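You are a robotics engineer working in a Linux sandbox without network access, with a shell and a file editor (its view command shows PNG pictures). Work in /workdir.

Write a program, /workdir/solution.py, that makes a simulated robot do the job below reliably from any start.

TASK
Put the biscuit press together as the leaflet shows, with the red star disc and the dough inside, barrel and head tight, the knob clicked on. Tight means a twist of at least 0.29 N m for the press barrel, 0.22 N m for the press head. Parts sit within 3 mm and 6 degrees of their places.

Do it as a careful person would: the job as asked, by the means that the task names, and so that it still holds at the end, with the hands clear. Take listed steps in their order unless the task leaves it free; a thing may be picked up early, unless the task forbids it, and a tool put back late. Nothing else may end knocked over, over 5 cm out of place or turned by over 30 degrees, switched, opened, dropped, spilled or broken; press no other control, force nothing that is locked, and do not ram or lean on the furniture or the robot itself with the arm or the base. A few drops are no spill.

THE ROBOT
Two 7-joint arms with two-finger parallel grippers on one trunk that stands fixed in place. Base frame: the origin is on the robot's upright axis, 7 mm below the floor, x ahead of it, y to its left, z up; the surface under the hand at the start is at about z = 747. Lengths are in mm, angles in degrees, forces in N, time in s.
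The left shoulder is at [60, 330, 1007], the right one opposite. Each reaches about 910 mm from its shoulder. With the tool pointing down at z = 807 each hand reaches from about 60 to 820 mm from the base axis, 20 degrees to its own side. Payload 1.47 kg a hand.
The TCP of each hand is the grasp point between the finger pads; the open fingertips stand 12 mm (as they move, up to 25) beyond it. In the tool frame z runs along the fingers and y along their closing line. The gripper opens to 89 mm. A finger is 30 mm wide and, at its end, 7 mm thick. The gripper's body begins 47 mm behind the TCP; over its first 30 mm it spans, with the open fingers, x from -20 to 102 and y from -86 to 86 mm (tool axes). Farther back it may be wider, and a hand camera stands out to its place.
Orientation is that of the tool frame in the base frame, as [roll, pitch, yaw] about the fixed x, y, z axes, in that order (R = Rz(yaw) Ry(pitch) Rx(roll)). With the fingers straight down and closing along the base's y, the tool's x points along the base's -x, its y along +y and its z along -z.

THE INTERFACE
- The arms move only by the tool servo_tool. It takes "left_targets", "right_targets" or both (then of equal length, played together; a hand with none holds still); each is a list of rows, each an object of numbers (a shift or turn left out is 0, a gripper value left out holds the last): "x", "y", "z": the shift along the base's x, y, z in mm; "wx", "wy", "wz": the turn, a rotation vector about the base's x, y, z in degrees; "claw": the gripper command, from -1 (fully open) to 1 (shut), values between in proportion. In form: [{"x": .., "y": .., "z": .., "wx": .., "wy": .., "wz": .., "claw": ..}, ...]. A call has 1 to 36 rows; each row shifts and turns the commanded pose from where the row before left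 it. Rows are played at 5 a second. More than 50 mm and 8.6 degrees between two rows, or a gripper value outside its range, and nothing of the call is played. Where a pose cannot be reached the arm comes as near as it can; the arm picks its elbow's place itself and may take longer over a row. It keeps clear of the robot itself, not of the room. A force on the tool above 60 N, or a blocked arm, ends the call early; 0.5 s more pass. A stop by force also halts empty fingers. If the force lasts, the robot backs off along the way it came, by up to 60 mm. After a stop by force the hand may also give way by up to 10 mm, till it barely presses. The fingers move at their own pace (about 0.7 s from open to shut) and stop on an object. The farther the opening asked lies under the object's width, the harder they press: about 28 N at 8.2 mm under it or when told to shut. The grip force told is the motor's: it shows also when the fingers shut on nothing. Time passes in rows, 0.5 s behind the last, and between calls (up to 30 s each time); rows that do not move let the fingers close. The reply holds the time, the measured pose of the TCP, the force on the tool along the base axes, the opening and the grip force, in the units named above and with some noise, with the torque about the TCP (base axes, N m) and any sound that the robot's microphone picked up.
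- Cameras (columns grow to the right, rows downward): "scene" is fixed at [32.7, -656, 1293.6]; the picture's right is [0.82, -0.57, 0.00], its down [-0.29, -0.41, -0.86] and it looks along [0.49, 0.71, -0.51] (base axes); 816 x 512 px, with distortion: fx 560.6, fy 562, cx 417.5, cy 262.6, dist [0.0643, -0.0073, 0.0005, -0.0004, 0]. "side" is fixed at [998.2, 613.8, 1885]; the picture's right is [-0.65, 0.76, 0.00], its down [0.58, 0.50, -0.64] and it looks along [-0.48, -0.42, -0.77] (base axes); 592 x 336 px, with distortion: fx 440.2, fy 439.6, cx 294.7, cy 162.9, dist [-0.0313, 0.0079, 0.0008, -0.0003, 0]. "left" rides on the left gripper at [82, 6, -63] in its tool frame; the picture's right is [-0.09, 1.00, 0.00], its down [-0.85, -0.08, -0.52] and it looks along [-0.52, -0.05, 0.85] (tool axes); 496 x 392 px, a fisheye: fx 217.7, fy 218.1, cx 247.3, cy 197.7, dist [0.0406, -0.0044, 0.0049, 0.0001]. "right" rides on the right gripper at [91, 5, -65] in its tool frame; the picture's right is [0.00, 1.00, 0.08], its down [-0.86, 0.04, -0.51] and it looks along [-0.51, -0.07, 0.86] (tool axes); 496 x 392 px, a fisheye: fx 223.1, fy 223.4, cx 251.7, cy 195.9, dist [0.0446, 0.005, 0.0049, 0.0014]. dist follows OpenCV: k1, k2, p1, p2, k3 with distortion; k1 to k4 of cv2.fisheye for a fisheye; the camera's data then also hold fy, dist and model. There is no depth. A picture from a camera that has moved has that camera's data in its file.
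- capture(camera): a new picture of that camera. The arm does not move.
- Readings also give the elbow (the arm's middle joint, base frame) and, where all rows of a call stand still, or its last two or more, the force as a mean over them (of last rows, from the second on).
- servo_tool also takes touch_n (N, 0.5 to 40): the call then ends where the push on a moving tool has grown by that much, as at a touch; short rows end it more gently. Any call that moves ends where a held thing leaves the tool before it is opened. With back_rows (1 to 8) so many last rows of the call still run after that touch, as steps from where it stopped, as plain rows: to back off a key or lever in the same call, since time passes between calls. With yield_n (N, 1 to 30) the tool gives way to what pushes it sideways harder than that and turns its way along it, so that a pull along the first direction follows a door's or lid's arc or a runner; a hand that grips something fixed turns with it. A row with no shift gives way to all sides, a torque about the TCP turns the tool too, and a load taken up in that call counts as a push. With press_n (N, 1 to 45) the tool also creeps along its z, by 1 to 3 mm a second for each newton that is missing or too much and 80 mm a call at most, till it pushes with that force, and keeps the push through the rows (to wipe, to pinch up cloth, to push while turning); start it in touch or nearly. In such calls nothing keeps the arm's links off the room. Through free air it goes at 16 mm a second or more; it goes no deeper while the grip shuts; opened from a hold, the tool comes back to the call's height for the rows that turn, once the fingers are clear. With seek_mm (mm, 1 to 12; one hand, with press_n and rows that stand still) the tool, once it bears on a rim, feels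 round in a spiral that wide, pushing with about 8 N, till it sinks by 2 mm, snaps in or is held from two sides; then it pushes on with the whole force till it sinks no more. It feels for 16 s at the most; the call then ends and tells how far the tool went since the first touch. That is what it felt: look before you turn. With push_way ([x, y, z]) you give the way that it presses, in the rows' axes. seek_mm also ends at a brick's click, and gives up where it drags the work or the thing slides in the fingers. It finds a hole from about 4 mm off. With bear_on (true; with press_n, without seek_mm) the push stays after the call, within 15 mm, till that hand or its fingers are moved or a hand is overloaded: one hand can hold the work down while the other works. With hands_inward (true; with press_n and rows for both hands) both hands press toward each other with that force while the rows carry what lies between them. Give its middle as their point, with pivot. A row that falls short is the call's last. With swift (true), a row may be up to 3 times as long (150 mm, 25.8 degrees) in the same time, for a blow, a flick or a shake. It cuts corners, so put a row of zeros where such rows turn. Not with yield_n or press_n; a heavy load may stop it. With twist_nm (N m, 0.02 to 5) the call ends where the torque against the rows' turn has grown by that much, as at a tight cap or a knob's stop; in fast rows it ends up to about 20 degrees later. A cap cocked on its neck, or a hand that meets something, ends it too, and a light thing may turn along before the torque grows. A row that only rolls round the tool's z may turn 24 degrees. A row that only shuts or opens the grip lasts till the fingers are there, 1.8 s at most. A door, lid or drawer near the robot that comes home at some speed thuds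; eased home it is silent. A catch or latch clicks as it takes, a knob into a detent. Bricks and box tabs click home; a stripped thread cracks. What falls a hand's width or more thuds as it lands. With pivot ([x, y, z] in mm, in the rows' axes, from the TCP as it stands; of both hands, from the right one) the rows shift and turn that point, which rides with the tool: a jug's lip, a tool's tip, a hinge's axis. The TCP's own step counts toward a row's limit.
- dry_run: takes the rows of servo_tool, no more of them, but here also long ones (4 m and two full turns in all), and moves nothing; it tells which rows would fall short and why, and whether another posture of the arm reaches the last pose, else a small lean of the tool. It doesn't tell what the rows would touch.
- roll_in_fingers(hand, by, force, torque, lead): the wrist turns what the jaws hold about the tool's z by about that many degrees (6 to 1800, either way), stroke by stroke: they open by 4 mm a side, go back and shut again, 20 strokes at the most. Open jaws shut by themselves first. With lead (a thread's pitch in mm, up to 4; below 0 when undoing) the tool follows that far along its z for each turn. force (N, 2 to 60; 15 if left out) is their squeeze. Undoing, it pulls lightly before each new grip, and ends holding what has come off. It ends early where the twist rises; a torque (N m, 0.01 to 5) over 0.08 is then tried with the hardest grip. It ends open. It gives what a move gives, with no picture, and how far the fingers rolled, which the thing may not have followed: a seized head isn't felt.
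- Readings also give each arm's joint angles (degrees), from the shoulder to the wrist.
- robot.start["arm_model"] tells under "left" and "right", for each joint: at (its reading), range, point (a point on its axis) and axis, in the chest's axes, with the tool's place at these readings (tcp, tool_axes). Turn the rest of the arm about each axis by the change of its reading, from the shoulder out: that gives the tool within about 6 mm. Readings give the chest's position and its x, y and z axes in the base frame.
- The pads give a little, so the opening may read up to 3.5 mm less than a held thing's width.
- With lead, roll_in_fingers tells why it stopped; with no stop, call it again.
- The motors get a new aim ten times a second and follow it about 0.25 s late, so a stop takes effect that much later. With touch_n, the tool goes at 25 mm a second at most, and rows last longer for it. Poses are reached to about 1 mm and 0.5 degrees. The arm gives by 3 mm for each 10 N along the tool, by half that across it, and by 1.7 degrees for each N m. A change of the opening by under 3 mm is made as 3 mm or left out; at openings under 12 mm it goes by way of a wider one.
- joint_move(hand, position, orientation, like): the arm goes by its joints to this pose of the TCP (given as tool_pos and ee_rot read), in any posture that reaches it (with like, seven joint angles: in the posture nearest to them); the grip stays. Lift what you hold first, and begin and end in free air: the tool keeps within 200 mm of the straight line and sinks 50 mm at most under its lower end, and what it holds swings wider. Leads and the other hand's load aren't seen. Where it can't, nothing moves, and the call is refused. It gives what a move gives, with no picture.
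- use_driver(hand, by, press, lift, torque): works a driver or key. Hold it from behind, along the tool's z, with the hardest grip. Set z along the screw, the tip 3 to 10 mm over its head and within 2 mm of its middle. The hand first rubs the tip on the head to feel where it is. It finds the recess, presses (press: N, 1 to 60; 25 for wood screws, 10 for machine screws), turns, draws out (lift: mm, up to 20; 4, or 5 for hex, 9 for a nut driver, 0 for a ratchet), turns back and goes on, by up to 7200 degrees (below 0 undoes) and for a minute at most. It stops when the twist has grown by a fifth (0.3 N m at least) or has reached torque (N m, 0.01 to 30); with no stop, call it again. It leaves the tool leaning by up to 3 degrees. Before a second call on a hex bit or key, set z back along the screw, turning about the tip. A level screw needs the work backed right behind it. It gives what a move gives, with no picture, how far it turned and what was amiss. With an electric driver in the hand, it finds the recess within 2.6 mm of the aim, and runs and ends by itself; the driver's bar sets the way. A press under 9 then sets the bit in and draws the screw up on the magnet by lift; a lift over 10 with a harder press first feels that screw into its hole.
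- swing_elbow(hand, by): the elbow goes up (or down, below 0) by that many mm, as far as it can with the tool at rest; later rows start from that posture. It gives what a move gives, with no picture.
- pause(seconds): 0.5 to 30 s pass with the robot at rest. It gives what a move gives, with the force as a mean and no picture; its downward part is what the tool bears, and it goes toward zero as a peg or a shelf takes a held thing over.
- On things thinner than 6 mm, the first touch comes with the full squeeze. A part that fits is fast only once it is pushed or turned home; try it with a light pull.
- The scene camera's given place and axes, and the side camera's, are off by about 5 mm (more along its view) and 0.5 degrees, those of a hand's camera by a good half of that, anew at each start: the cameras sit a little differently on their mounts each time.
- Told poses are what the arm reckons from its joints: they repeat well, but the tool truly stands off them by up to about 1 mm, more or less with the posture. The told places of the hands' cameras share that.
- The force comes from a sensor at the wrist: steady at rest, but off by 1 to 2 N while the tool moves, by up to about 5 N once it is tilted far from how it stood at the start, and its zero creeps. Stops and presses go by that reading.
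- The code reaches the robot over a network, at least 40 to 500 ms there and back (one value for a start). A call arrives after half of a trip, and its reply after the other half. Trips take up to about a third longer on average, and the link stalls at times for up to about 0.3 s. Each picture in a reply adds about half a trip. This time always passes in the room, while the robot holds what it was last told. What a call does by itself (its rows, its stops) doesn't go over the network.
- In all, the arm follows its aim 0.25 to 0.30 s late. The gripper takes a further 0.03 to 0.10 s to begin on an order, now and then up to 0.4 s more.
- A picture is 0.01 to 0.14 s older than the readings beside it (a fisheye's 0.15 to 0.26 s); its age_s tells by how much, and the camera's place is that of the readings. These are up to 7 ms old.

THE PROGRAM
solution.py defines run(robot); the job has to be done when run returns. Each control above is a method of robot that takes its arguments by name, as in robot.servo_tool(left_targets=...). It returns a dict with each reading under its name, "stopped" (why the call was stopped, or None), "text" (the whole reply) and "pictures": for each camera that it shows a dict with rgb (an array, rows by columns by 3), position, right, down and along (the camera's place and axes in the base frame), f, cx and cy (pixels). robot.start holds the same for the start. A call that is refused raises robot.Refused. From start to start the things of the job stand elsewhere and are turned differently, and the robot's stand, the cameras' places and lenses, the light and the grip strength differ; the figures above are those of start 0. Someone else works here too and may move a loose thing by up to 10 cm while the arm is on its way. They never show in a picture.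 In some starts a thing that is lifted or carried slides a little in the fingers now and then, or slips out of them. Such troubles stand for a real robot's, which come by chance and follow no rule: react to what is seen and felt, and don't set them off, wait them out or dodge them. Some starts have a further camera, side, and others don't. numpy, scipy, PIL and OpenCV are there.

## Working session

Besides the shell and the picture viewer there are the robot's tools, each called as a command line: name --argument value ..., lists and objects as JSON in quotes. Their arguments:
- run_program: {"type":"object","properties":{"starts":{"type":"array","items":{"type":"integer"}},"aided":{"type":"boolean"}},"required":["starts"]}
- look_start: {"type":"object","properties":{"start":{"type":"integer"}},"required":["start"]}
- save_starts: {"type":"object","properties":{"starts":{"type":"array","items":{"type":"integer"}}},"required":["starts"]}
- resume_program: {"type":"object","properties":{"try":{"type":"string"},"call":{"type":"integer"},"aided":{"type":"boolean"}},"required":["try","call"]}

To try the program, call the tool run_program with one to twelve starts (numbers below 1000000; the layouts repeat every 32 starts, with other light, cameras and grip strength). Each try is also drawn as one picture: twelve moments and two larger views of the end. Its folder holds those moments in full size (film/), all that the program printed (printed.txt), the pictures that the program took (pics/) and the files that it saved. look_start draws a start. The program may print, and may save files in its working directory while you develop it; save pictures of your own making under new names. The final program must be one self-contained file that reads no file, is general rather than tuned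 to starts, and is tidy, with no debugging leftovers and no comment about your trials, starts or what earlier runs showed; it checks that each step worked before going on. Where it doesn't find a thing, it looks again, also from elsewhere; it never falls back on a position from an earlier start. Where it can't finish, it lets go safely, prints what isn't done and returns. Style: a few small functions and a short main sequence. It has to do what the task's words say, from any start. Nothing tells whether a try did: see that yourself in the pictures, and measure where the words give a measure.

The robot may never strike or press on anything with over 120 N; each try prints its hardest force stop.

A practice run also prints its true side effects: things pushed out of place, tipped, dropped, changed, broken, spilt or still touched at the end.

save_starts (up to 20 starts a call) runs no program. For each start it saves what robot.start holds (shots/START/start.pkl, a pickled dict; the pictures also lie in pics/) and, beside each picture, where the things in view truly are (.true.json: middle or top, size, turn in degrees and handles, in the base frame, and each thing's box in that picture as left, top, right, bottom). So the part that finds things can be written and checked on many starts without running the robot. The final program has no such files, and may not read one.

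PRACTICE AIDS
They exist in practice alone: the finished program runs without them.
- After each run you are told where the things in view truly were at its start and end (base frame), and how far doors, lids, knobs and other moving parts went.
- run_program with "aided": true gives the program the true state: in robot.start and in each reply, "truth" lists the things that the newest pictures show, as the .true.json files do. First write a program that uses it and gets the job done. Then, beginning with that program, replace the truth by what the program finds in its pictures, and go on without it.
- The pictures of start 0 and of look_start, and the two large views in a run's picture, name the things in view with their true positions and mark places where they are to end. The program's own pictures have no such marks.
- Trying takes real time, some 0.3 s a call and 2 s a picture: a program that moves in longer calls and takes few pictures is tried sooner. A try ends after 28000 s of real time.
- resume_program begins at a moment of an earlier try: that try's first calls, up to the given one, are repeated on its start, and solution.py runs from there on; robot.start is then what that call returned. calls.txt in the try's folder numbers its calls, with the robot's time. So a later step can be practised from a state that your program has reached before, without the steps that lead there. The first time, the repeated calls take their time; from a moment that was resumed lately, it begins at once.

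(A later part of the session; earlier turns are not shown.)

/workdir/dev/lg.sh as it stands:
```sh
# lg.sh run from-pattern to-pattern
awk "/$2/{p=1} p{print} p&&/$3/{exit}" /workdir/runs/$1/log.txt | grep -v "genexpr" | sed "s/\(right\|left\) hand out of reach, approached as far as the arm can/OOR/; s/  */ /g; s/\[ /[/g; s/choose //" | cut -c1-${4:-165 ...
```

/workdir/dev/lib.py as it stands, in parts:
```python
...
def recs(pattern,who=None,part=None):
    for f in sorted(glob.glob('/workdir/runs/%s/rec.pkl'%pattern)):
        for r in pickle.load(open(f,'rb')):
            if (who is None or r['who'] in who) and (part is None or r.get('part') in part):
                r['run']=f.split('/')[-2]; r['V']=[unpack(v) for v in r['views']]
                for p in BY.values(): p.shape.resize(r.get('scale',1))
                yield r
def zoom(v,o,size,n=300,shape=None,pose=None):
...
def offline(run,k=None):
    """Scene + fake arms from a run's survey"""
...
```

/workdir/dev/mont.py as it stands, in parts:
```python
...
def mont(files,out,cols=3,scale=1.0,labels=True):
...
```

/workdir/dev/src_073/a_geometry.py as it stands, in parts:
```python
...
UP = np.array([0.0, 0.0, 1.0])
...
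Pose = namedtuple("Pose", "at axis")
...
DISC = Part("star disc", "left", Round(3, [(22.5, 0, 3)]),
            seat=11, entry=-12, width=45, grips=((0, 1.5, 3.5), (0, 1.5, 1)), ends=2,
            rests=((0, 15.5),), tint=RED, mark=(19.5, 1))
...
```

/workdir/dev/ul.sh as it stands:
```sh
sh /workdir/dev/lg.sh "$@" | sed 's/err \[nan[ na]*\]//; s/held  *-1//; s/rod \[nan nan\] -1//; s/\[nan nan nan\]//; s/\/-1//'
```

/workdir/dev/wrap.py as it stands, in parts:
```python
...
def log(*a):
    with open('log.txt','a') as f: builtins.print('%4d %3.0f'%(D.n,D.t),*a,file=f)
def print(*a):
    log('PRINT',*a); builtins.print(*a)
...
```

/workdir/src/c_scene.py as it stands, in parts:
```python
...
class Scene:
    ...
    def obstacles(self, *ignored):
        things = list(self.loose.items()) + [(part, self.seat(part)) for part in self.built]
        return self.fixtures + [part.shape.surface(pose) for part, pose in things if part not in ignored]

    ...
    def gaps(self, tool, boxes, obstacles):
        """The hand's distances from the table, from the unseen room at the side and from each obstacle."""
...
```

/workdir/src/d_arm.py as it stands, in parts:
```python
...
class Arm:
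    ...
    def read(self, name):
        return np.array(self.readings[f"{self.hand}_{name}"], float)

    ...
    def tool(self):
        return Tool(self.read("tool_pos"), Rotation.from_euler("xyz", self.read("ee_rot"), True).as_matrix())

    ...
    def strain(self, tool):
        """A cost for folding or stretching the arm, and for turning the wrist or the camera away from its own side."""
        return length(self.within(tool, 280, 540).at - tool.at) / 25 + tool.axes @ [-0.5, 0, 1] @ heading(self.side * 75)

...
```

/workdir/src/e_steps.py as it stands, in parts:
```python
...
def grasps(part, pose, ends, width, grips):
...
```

```bash
cd /workdir; sh dev/ul.sh 077_start165 "scene" "not where" | grep -v "^ 5[0-9] [0-9]* [kdfhcpb]" | cut -c1-150 | uniq -w 30; echo; sh dev/ul.sh 077_start172 "barrel took" "met something" | cut -c1-150 | uniq -w 30 | head -30; grep -m1 "scene" runs/077_start172/log.txt | cut -c1-50
```

```text
 54 76 scene table 741.1 scale 1.02 {'left': array([1.5, 1.1, -0.8, 0. , -0.2, -0.2]), 'right': array([-3.1, 0.7, 7.8, 0. , -0.1, -0.1])} true table N
 54 76 star disc [454.7 480.6 772.5]  tilt 2
 54 76 sealing ring [521.3 411.3 770.7]  tilt 3
 54 76 is_workable cost 1.5 [397.5 55.9 776.6] x [-0.2 0.7 -0.7] z [0.2 -0.7 -0.7] [72] gaps [8.6 30. 30. ]
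 63 118 see stand_foot foot ring s 0.82 oc 0.00 d [0.1 0.2 0.3]  tilt 0
 63 118 plan_grasp cost 6.0 [455.1 481.1 794.9] x [-0.4 -0.9 0. ] z [-0. -0. -1.] [61.9 45.9] gaps [0.7 14.4 19.8]
 72 133 see pick star disc s 1.07 oc 0.00 d [-0.3 0.9 -0.7]  tilt 0
 72 133 plan_grasp cost 4.9 [454.4 481.5 794.3] x [-0.3 -1. 0. ] z [0. 0. -1.] [61.9 45.9] gaps [1.6 14.8 19.2]
 77 139 see pick star disc s 0.93 oc 0.00 d [-0.2 -0. 0.3]  tilt 0
 78 143 feel False short [0.1 -0. 0.8]
 79 145 grip False 45.9 2.8 25.8
 98 172 SEARCH star disc 4 0.62 [463.7 539.3 772.2]  tilt 1
 98 172 PRINT put the star disc in: the fingers did not get round it
 98 172 plan_grasp cost 19.1 [448.3 543.7 783.2] x [0.6 -0.1 0.8] z [0.8 -0.2 -0.6] [61.9 45.9] gaps [-1.2 -0.1 1.4]
 106 185 see pick star disc s 1.18 oc 0.37 d [-0.3 -0.3 -0.4]  tilt 0
 106 185 plan_grasp cost 19.0 [448. 543.1 782.9] x [0.6 -0.1 0.8] z [0.8 -0.2 -0.6] [61.9 45.9] gaps [-0.8 -0.3 1. ]
 112 192 see pick star disc s 1.30 oc 0.36 d [-0.3 0.1 0.1]  tilt 0
 113 197 feel False short [0.3 0.9 0.3]
 114 198 grip True 45.9 45.5 28.2
 115 200 hover cost -0.5 [406.7 57.7 781.5] x [-0.1 -0.6 0.8] z [-0.2 -0.8 -0.6] [58.5] gaps [15.8 30. 30. ]
 122 211 press hover 2 0.63 d [-0.5 0.8] 
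 125 215 see check_hold star disc s 0.94 oc 0.31 d [-0.6 1.5 -0.2]  tilt 0
 125 215 press hover 1 0.08 d [-1.1 0. ] 
 127 218 feel True short [1.2 0.1 46.5] 
 129 221 feel True short [-0.3 -0.1 46.4] 
 134 235 feel True short [2.1 -2.2 37.4] 
 136 238 PRINT put the star disc in: it did not fit that way
 137 239 plan_grasp cost -0.2 [526.8 211.1 803.1] x [0.5 0.9 0. ] z [0. -0. -1.] [61.9 45.9] gaps [30. 30. 30.]
 145 252 UNSEEN pick star disc s -0.01 oc 0.49 d [0. 0. 0.]  tilt 1
 161 271 SEARCH star disc 4 0.18 [543.5 191.2 743.7]  tilt 5
 215 342 SEARCH star disc 20 0.20 [543.4 191.2 743.2]  tilt 5
 215 342 PRINT put the star disc in: it was not where it had been

 308 499 PRINT The barrel took a twist of 0.45 N m.
 311 505 plan_grasp cost 9.3 [527.3 428. 769.8] x [0.8 0.1 0.6] z [0.6 0.1 -0.8] [50.6 34.6] gaps [-1. 5.3 30. ]
 319 515 see pick dough s 1.03 oc 0.00 d [0. -0.3 -0.1]  tilt 90
 319 515 plan_grasp cost 10.4 [527.2 427.5 769.5] x [0.8 0.1 0.6] z [0.6 0.1 -0.8] [50.6 34.6] gaps [-1.3 5. 30. ]
 325 522 see pick dough s 0.96 oc 0.00 d [0.5 0. 1.6]  tilt 89
 326 525 feel True short [-7. -0.7 9.3]
 328 528 PRINT put the dough in: the fingers did not get round it
 329 529 plan_grasp cost 13.6 [527.2 427.5 769.5] x [0.8 0.1 0.6] z [0.6 0.1 -0.8] [50.6 34.6] gaps [-1.3 0.8 5. ]
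 335 535 see pick dough s 1.02 oc 0.00 d [-0.2 0.1 0.2]  tilt 91
 335 535 plan_grasp cost 13.1 [527. 427.7 769.8] x [0.8 0.1 0.6] z [0.6 0.1 -0.8] [50.6 34.6] gaps [-1.2 0.9 5.2]
 340 542 see pick dough s 0.98 oc 0.00 d [0.1 -0.3 1.9]  tilt 91
 341 545 feel True short [-7.1 -0.9 8.7]
 343 547 PRINT put the dough in: the fingers did not get round it
 344 549 plan_grasp cost 16.3 [527. 427.7 769.8] x [0.8 0.1 0.6] z [0.6 0.1 -0.8] [50.6 34.6] gaps [-1.2 0.8 0.9]
 351 556 see pick dough s 0.99 oc 0.00 d [-0.2 -0.1 0.1]  tilt 91
 351 556 plan_grasp cost 16.3 [526.9 427.6 769.9] x [0.8 0.1 0.6] z [0.6 0.1 -0.8] [50.6 34.6] gaps [-1.3 0.9 1. ]
 357 564 see pick dough s 0.99 oc 0.00 d [0.5 0.2 1.8]  tilt 91
 358 567 feel True short [-6.5 -0.6 8.8]
 360 569 PRINT put the dough in: the fingers did not get round it
 361 571 plan_grasp cost 19.5 [526.9 427.6 769.9] x [0.8 0.1 0.6] z [0.6 0.1 -0.8] [50.6 34.6] gaps [-1.3 0.8 0.9]
 367 577 see pick dough s 1.00 oc 0.00 d [0.1 -0. -0.2]  tilt 91
 367 577 plan_grasp cost 20.0 [526.9 427.6 769.7] x [0.8 0.1 0.6] z [0.6 0.1 -0.8] [50.6 34.6] gaps [-1.3 0.6 0.9]
 372 583 see pick dough s 1.01 oc 0.00 d [0.4 0.1 1.7]  tilt 91
 373 586 feel True short [-6.9 -0.3 8.9]
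 375 589 PRINT put the dough in: the fingers did not get round it
 376 590 plan_grasp cost 23.2 [526.9 427.6 769.7] x [0.8 0.1 0.6] z [0.6 0.1 -0.8] [50.6 34.6] gaps [-1.3 0.6 0.8]
 382 596 see pick dough s 1.03 oc 0.00 d [-0.1 0.1 -0.1]  tilt 91
 382 596 plan_grasp cost 23.2 [526.8 427.8 769.7] x [0.8 0.1 0.6] z [0.6 0.1 -0.8] [50.6 34.6] gaps [-1.2 0.5 0.8]
 388 604 see pick dough s 1.04 oc 0.00 d [0.4 -0.2 1.4]  tilt 91
 389 608 feel True short [-8.2 -0.2 9. ]
  54  77 scene table 736.0 scale 0.99 {'left': arr
```

```bash
cd /workdir/dev && cat > t27.py <<'EOF'
from lib import *
ims=[]
for run,ns,size in (('077_start165',[72,77,98],200),('077_start172',[319,325],170)):
    at=None
    for r in recs(run):
        if r.get('n') in ns:
            at=r['guess'][0] if at is None else at
            for v in r['V'][:2]: ims.append(zoom(v,at,size,380))
mont(ims,'/workdir/v/s.png',4)
EOF
python3 t27.py; sh ul.sh 077_start168 "is_seated plunger" "get round" | cut -c1-150;  sh ul.sh 077_start169 "pick knob" "get round" | cut -c1-150; sh ul.sh 077_start167 "is_workable" "not in its" | cut -c1-150
```

```text
 406 651 see is_seated plunger s 0.40 oc 0.10 d [0.1 0.4 1. ]  tilt 0
 406 651 plan_grasp cost 1.1 [473.8 -360.8 788.1] x [1. -0.2 -0. ] z [-0. 0. -1.] [70.5 54.5] gaps [3.1 18.2 30. ]
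 414 662 see pick head s 1.03 oc 0.00 d [-0.3 -0.5 0.2]  tilt 0
 414 662 plan_grasp cost 0.4 [472.9 -361.2 788.3] x [0.3 -1. 0. ] z [0. 0. -1.] [70.5 54.5] gaps [4. 19. 30.]
 421 672 see pick head s 1.31 oc 0.00 d [-0.4 0.2 0.9]  tilt 0
 422 676 feel False short [0.4 0.2 0.6]
 423 677 grip False 54.5 0.0 21.2
 441 699 SEARCH head 4 1.19 [505.4 -289.5 771.4]  tilt 1
 441 699 PRINT set the head on: the fingers did not get round it
 629 1242 see pick knob s 0.95 oc 0.00 d [1. -0.6 2.6]  tilt 0
 629 1242 plan_grasp cost -0.4 [376.8 -147.2 769.5] x [0.7 -0.7 0. ] z [0. 0. -1.] [53.2 37.2] gaps [13.2 17.6 30. ]
 634 1250 see pick knob s 0.90 oc 0.00 d [-0.1 0.2 -0. ]  tilt 0
 635 1255 feel False short [-0.1 -0.3 0.2]
 636 1257 grip False 37.2 0.0 22.7
 656 1290 SEARCH knob 4 0.90 [413. -94.9 747.1]  tilt 8
 656 1290 PRINT set the knob on: the fingers did not get round it
 54 73 is_workable cost 1.7 [426.3 18.2 779.2] x [-0.2 0.7 -0.7] z [0.2 -0.7 -0.7] [72] gaps [8.6 14.9 17.8]
 54 73 plan_grasp cost 2.3 [565.6 -28.2 771.7] x [-0.5 -0.9 0. ] z [-0. -0. -1.] [69.3 53.4] gaps [5.4 22. 30. ]
 62 115 see pick foot ring s 0.93 oc 0.00 d [0.5 0.2 1.5]  tilt 0
 62 115 plan_grasp cost 1.7 [565.9 -28.1 773.2] x [0.3 -1. 0. ] z [0. 0. -1.] [69.3 53.4] gaps [7.2 21.4 30. ]
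 69 124 see pick foot ring s 1.05 oc 0.00 d [-0.2 -0.1 1. ]  tilt 0
 70 129 feel False short [0. -0.5 0.1]
 71 130 grip True 53.4 53.9 27.7
 72 132 servo right [565.7, -28.4, 818.9] F [-0.1, -0.3, 0.5] row 6 (right hand): the held thing left the tool 
 80 141 UNSEEN stand_foot foot ring s -0.05 oc 0.00 d [0. 0. 0.]  tilt 0
 96 162 SEARCH foot ring 4 0.83 [571.9 -25.4 756.9]  tilt 2
 96 162 PRINT stand the foot ring up: it was not in its place
```

View /workdir/v/s.png

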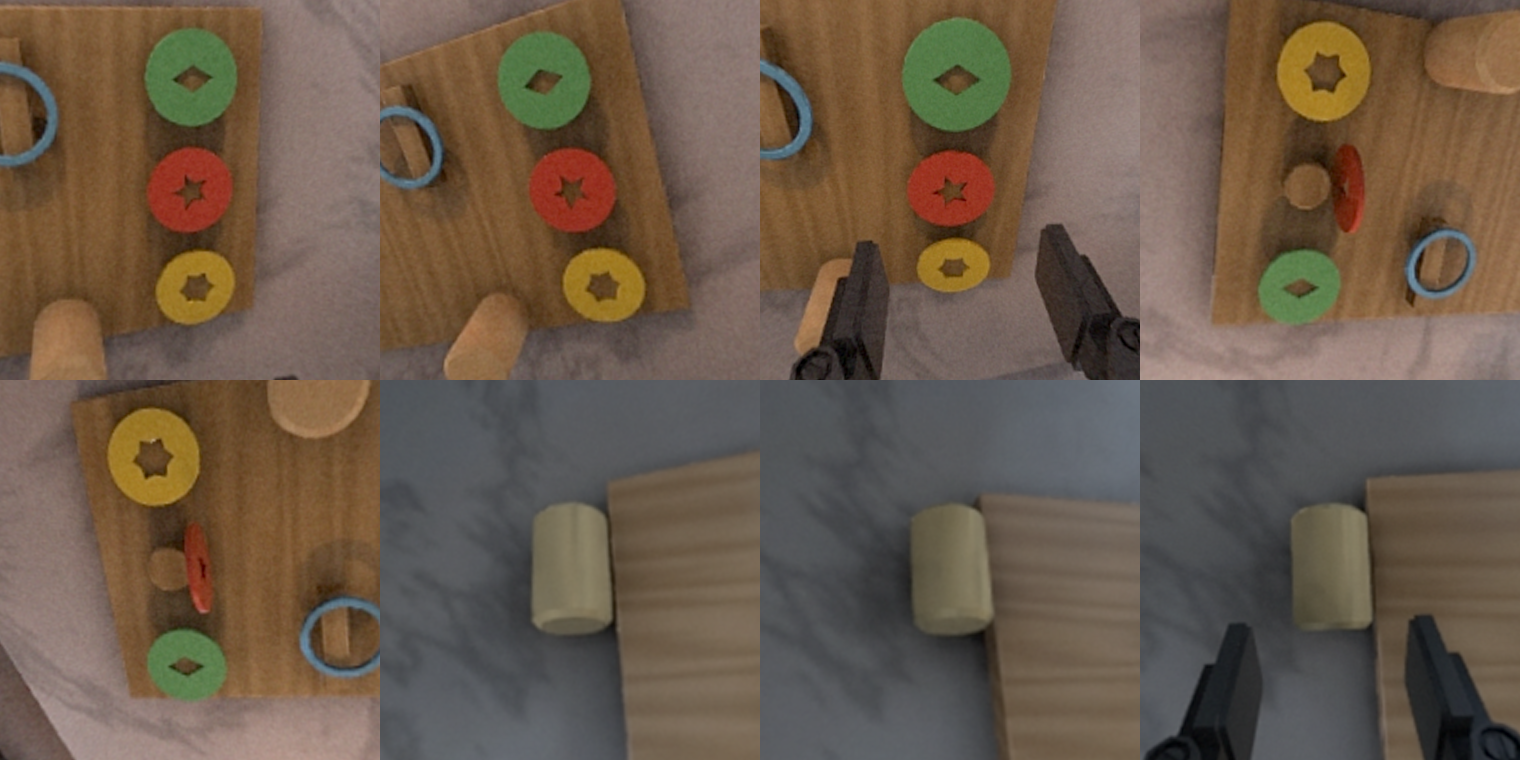

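```bash
cd /workdir/dev; cat > t28.py <<'EOF'
import lib
from lib import *
S,A,T,V=offline('077_start165',5); globals().update({k:v for k,v in vars(lib).items() if not k.startswith('__')})
print([(b.at,b.axis) for b in S.boards],S.spares,{p.name:q.at for p,q in S.loose.items()})
S.loose[DISC]=Pose(np.array([454.4,481.5,771.8]),UP)
ob=S.obstacles(DISC); out=[]
for o in grasps(DISC,S.loose[DISC],2,45.9,DISC.grips):
    g=S.gaps(o.tool,np.concatenate(list(map(hand_boxes,o.openings))),ob)
    if g.min()>-2: out.append((o.cost+A['left'].strain(o.tool)+10*np.exp(-(g+2)/2.5).sum(),o.cost,o.tool.at[2],o.tool.axes[:,0],g.argmin(),np.sort(g)[:3]))
for o in sorted(out,key=lambda o:o[0])[:6]: print(o)
EOF
python3 t28.py; grep -h "see pick" ../runs/0[567]*/log.txt | sed 's/.*see pick //; s/ s .* oc / /; s/ d .*//' | awk '{v=$NF; $NF=""; n[$0]++; if(v>0.08) s[$0]=s[$0]" "v} END{for(k in n) print k,n[k],s[k]}'; grep -h -A1 "see pick star disc" ../runs/07[1237]*/log.txt | grep choose | sed 's/.*cost \([-0-9.]*\).*gaps/\1/' | tr -s ' ' | tr '\n' ' ' | cut -c1-900
```

```text
[(array([535.7, 453.2, 756.1]), array([0.3, 0.9, 0. ])), (array([ 456. , -236.7,  756.1]), array([-0.2,  1. ,  0. ]))] [array([436.2, 425.7, 772.5]), array([473.3, 535.6, 772.5])] {'star disc': array([454.7, 480.6, 772.5]), 'knob': array([ 492. , -281. ,  770.4]), 'sealing ring': array([521.3, 411.3, 770.7]), 'dough': array([546.3, 530.7, 785.1]), 'foot ring': array([402.5,  42.3, 755.2]), 'head': array([ 338.4, -314.2,  765.2]), 'collar': array([ 400.3, -268.6,  763.9]), 'plunger': array([ 596.2, -115.9,  792.7]), 'barrel': array([470.6, 532.4, 820.3])}
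(np.float64(5.231833685443577), np.float64(2.0), np.float64(794.2464802425646), array([-0.5, -0.9,  0. ]), np.int64(16), array([ 1.3, 14.7, 16.3]))
(np.float64(5.331640238019214), np.float64(2.0), np.float64(794.2464802425646), array([-0.3, -1. ,  0. ]), np.int64(16), array([ 1.2, 14.7, 19.2]))
(np.float64(5.568363460176224), np.float64(2.0), np.float64(794.2464802425646), array([-0., -1.,  0.]), np.int64(16), array([ 1. , 13. , 13.5]))
(np.float64(6.231723055865503), np.float64(3.0), np.float64(794.2464802425646), array([-0.5, -0.9,  0. ]), np.int64(16), array([ 1.3, 14.7, 16.3]))
(np.float64(6.331044746473564), np.float64(3.0), np.float64(794.2464802425646), array([-0.3, -1. ,  0. ]), np.int64(16), array([ 1.2, 14.7, 19.2]))
(np.float64(6.5640233499471226), np.float64(3.0), np.float64(794.2464802425646), array([-0., -1.,  0.]), np.int64(16), array([ 1. , 13. , 14.1]))
plunger  214  0.10 0.13 0.38 1.01 0.67 0.10 1.59 0.61 0.23
dough  230 
head  242  0.45
barrel  353  0.17 0.13 0.13 0.17 0.50
foot ring  171  0.30 0.21 0.25
sealing ring  250  0.12 0.33 0.46 0.09 0.11
star disc  268  0.29 0.28 0.16 0.37 0.36 0.37 0.38 0.37 0.45 0.34 0.33 0.36 0.32 0.33 0.35 0.39 0.38 0.35 0.36 0.37 0.30 0.35 0.34 0.42 0.32 0.35 0.34
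knob  227  0.34 0.32 0.30 0.29 0.30
collar  196  0.11 0.13 0.12 0.09 0.11 0.09
-0.4 [11.8 18. 20.3] -0.4 [11.3 20.5 20.6] 0.4 [11. 18.7 20.9] -0.5 [12.4 15.8 18.2] -0.4 [12.5 15.4 19.8] -0.4 [11.2 15.6 19.6] -0.4 [13. 13.2 17.8] 1.3 [13.5 19.8 20.2] 1.1 [4.4 6.3 8.5] -0.4 [12.3 14.6 19.6] -0.4 [10.1 18.7 19.4] -0.4 [10.3 20.1 20.9] -0.4 [10.6 14.9 18.8] -0.4 [10.6 17.4 21. ] -0.4 [10.8 16.3 20.7] -0.5 [12.5 19.7 19.8] -0.3 [10.6 12.4 19.7] 0.5 [12.8 14.4 14.9] -0.4 [11.4 20.6 20.9] -0.4 [10.7 17. 20.8] 1.8 [10.6 17.7 18.6] -0.4 [10.1 11.7 16.7] 0.3 [11. 20.1 20.8] 4.9 [ 1.6 14.8 19.2] 19.0 [-0.8 -0.3 1. ] 5.3 [ 0.4 30. 30. ] 13.0 [ 0.7 26.5 30. ] 11.4 [-2. 25.4 30. ] 5.3 [ 0.4 25. 30. ] 12.9 [ 0.7 26.4 30. ] 5.2 [ 0.5 25.6 30. ] 10.5 [-1.7 25.6 30. ] 4.6 [ 1. 25.8 30. ] 13.1 [ 0.6 26.3 30. ] 11.2 [-1.9 25.4 30. ] 7.7 [-0.7 24.8 30. ] -0.4 [12.1 21.1 21.2] -0.5 [12.4 15.4 19.9] -0.4 [11.7 19.2 20.4] -0.4 [11.5 13.2 17.9] -0.5 [11.8 20.2 20.6] 0.2 [11.1 19.3 19.9] -0
```

```bash
cd /workdir && grep "see pick" runs/0[567]*/log.txt | grep -v 077_start165 | awk '{for(i=1;i<NF;i++) if($i=="oc" && $(i+1)>0.2) print}' | sed 's/runs.//; s/.log.txt//; s/see pick//; s/  */ /g; s/d \[.*\] err/err/' | cut -c1-110; cat > dev/t29.py <<'EOF'
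# survey misses: parts whose first pick was UNSEEN, or survey error > 10 in aided runs
import re,glob,numpy as np
n=0
for f in sorted(glob.glob('/workdir/runs/0[567]*/log.txt')):
    t=open(f).read()
    if 'scene table' not in t: continue
    n+=1
    for m in re.finditer(r'^ +\d+ +\d+ +([a-z ]+) \[(.*?)\] \[(.*?)\] tilt (\d+)',t,re.M):
        e=np.linalg.norm(np.array(m[3].split(),float))
        if e>8: print(f.split('/')[-2],m[1],m[2],'%.0f'%e,m[4])
print(n)
EOF
python3 dev/t29.py
```

```text
051_start77: 330 527 barrel s 0.73 oc 0.50 err [-0.5 -0.6 -1.6] tilt 0/0
052_start93: 234 425 star disc s 0.77 oc 0.29 err [-3.6 1.2 2.1] tilt 0/41
052_start93: 247 448 star disc s 0.84 oc 0.28 err [0.4 0.5 1. ] tilt 0/91
056_start57: 165 364 foot ring s 0.87 oc 0.30 err [-2.1 -0.4 -4. ] tilt 0/173
056_start84: 420 882 head s 0.39 oc 0.45 err [215.5 -81. 19.3] tilt 104/24
066_start130: 250 409 sealing ring s 0.75 oc 0.33 err [nan nan nan] tilt 0/-1
066_start130: 257 420 sealing ring s 0.68 oc 0.46 err [nan nan nan] tilt 0/-1
066_start136: 68 100 foot ring s 1.02 oc 0.21 err [nan nan nan] tilt 0/-1
069_start133: 682 1193 knob s 0.75 oc 0.34 err [nan nan nan] tilt 78/-1
069_start133: 742 1295 knob s 0.59 oc 0.32 err [nan nan nan] tilt 83/-1
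069_start133: 748 1304 knob s 0.42 oc 0.30 err [nan nan nan] tilt 80/-1
069_start133: 902 1581 knob s 0.47 oc 0.29 err [nan nan nan] tilt 79/-1
069_start133:1165 2034 knob s 0.49 oc 0.30 err [nan nan nan] tilt 74/-1
071_start142: 622 1013 plunger s 0.63 oc 0.38 err [nan nan nan] tilt 69/-1
071_start142: 709 1151 plunger s 0.61 oc 1.01 err [nan nan nan] tilt 60/-1
071_start142: 715 1159 plunger s 0.58 oc 0.67 err [nan nan nan] tilt 70/-1
071_start142: 884 1422 plunger s 0.50 oc 1.59 err [nan nan nan] tilt 63/-1
071_start142: 891 1433 plunger s 0.40 oc 0.61 err [nan nan nan] tilt 61/-1
073_start162: 525 907 plunger s 0.82 oc 0.23 err [nan nan nan] tilt 99/-1
077_start168: 67 123 foot ring s 1.04 oc 0.25 err [nan nan nan] tilt 0/-1
052_start67 head  365.8 -446.7  762.2 262 104
063_start81 head  552.5 -423.2  756.2 273 96
076_start155 head 488.4 -50.7 760.3 483 173
113
```

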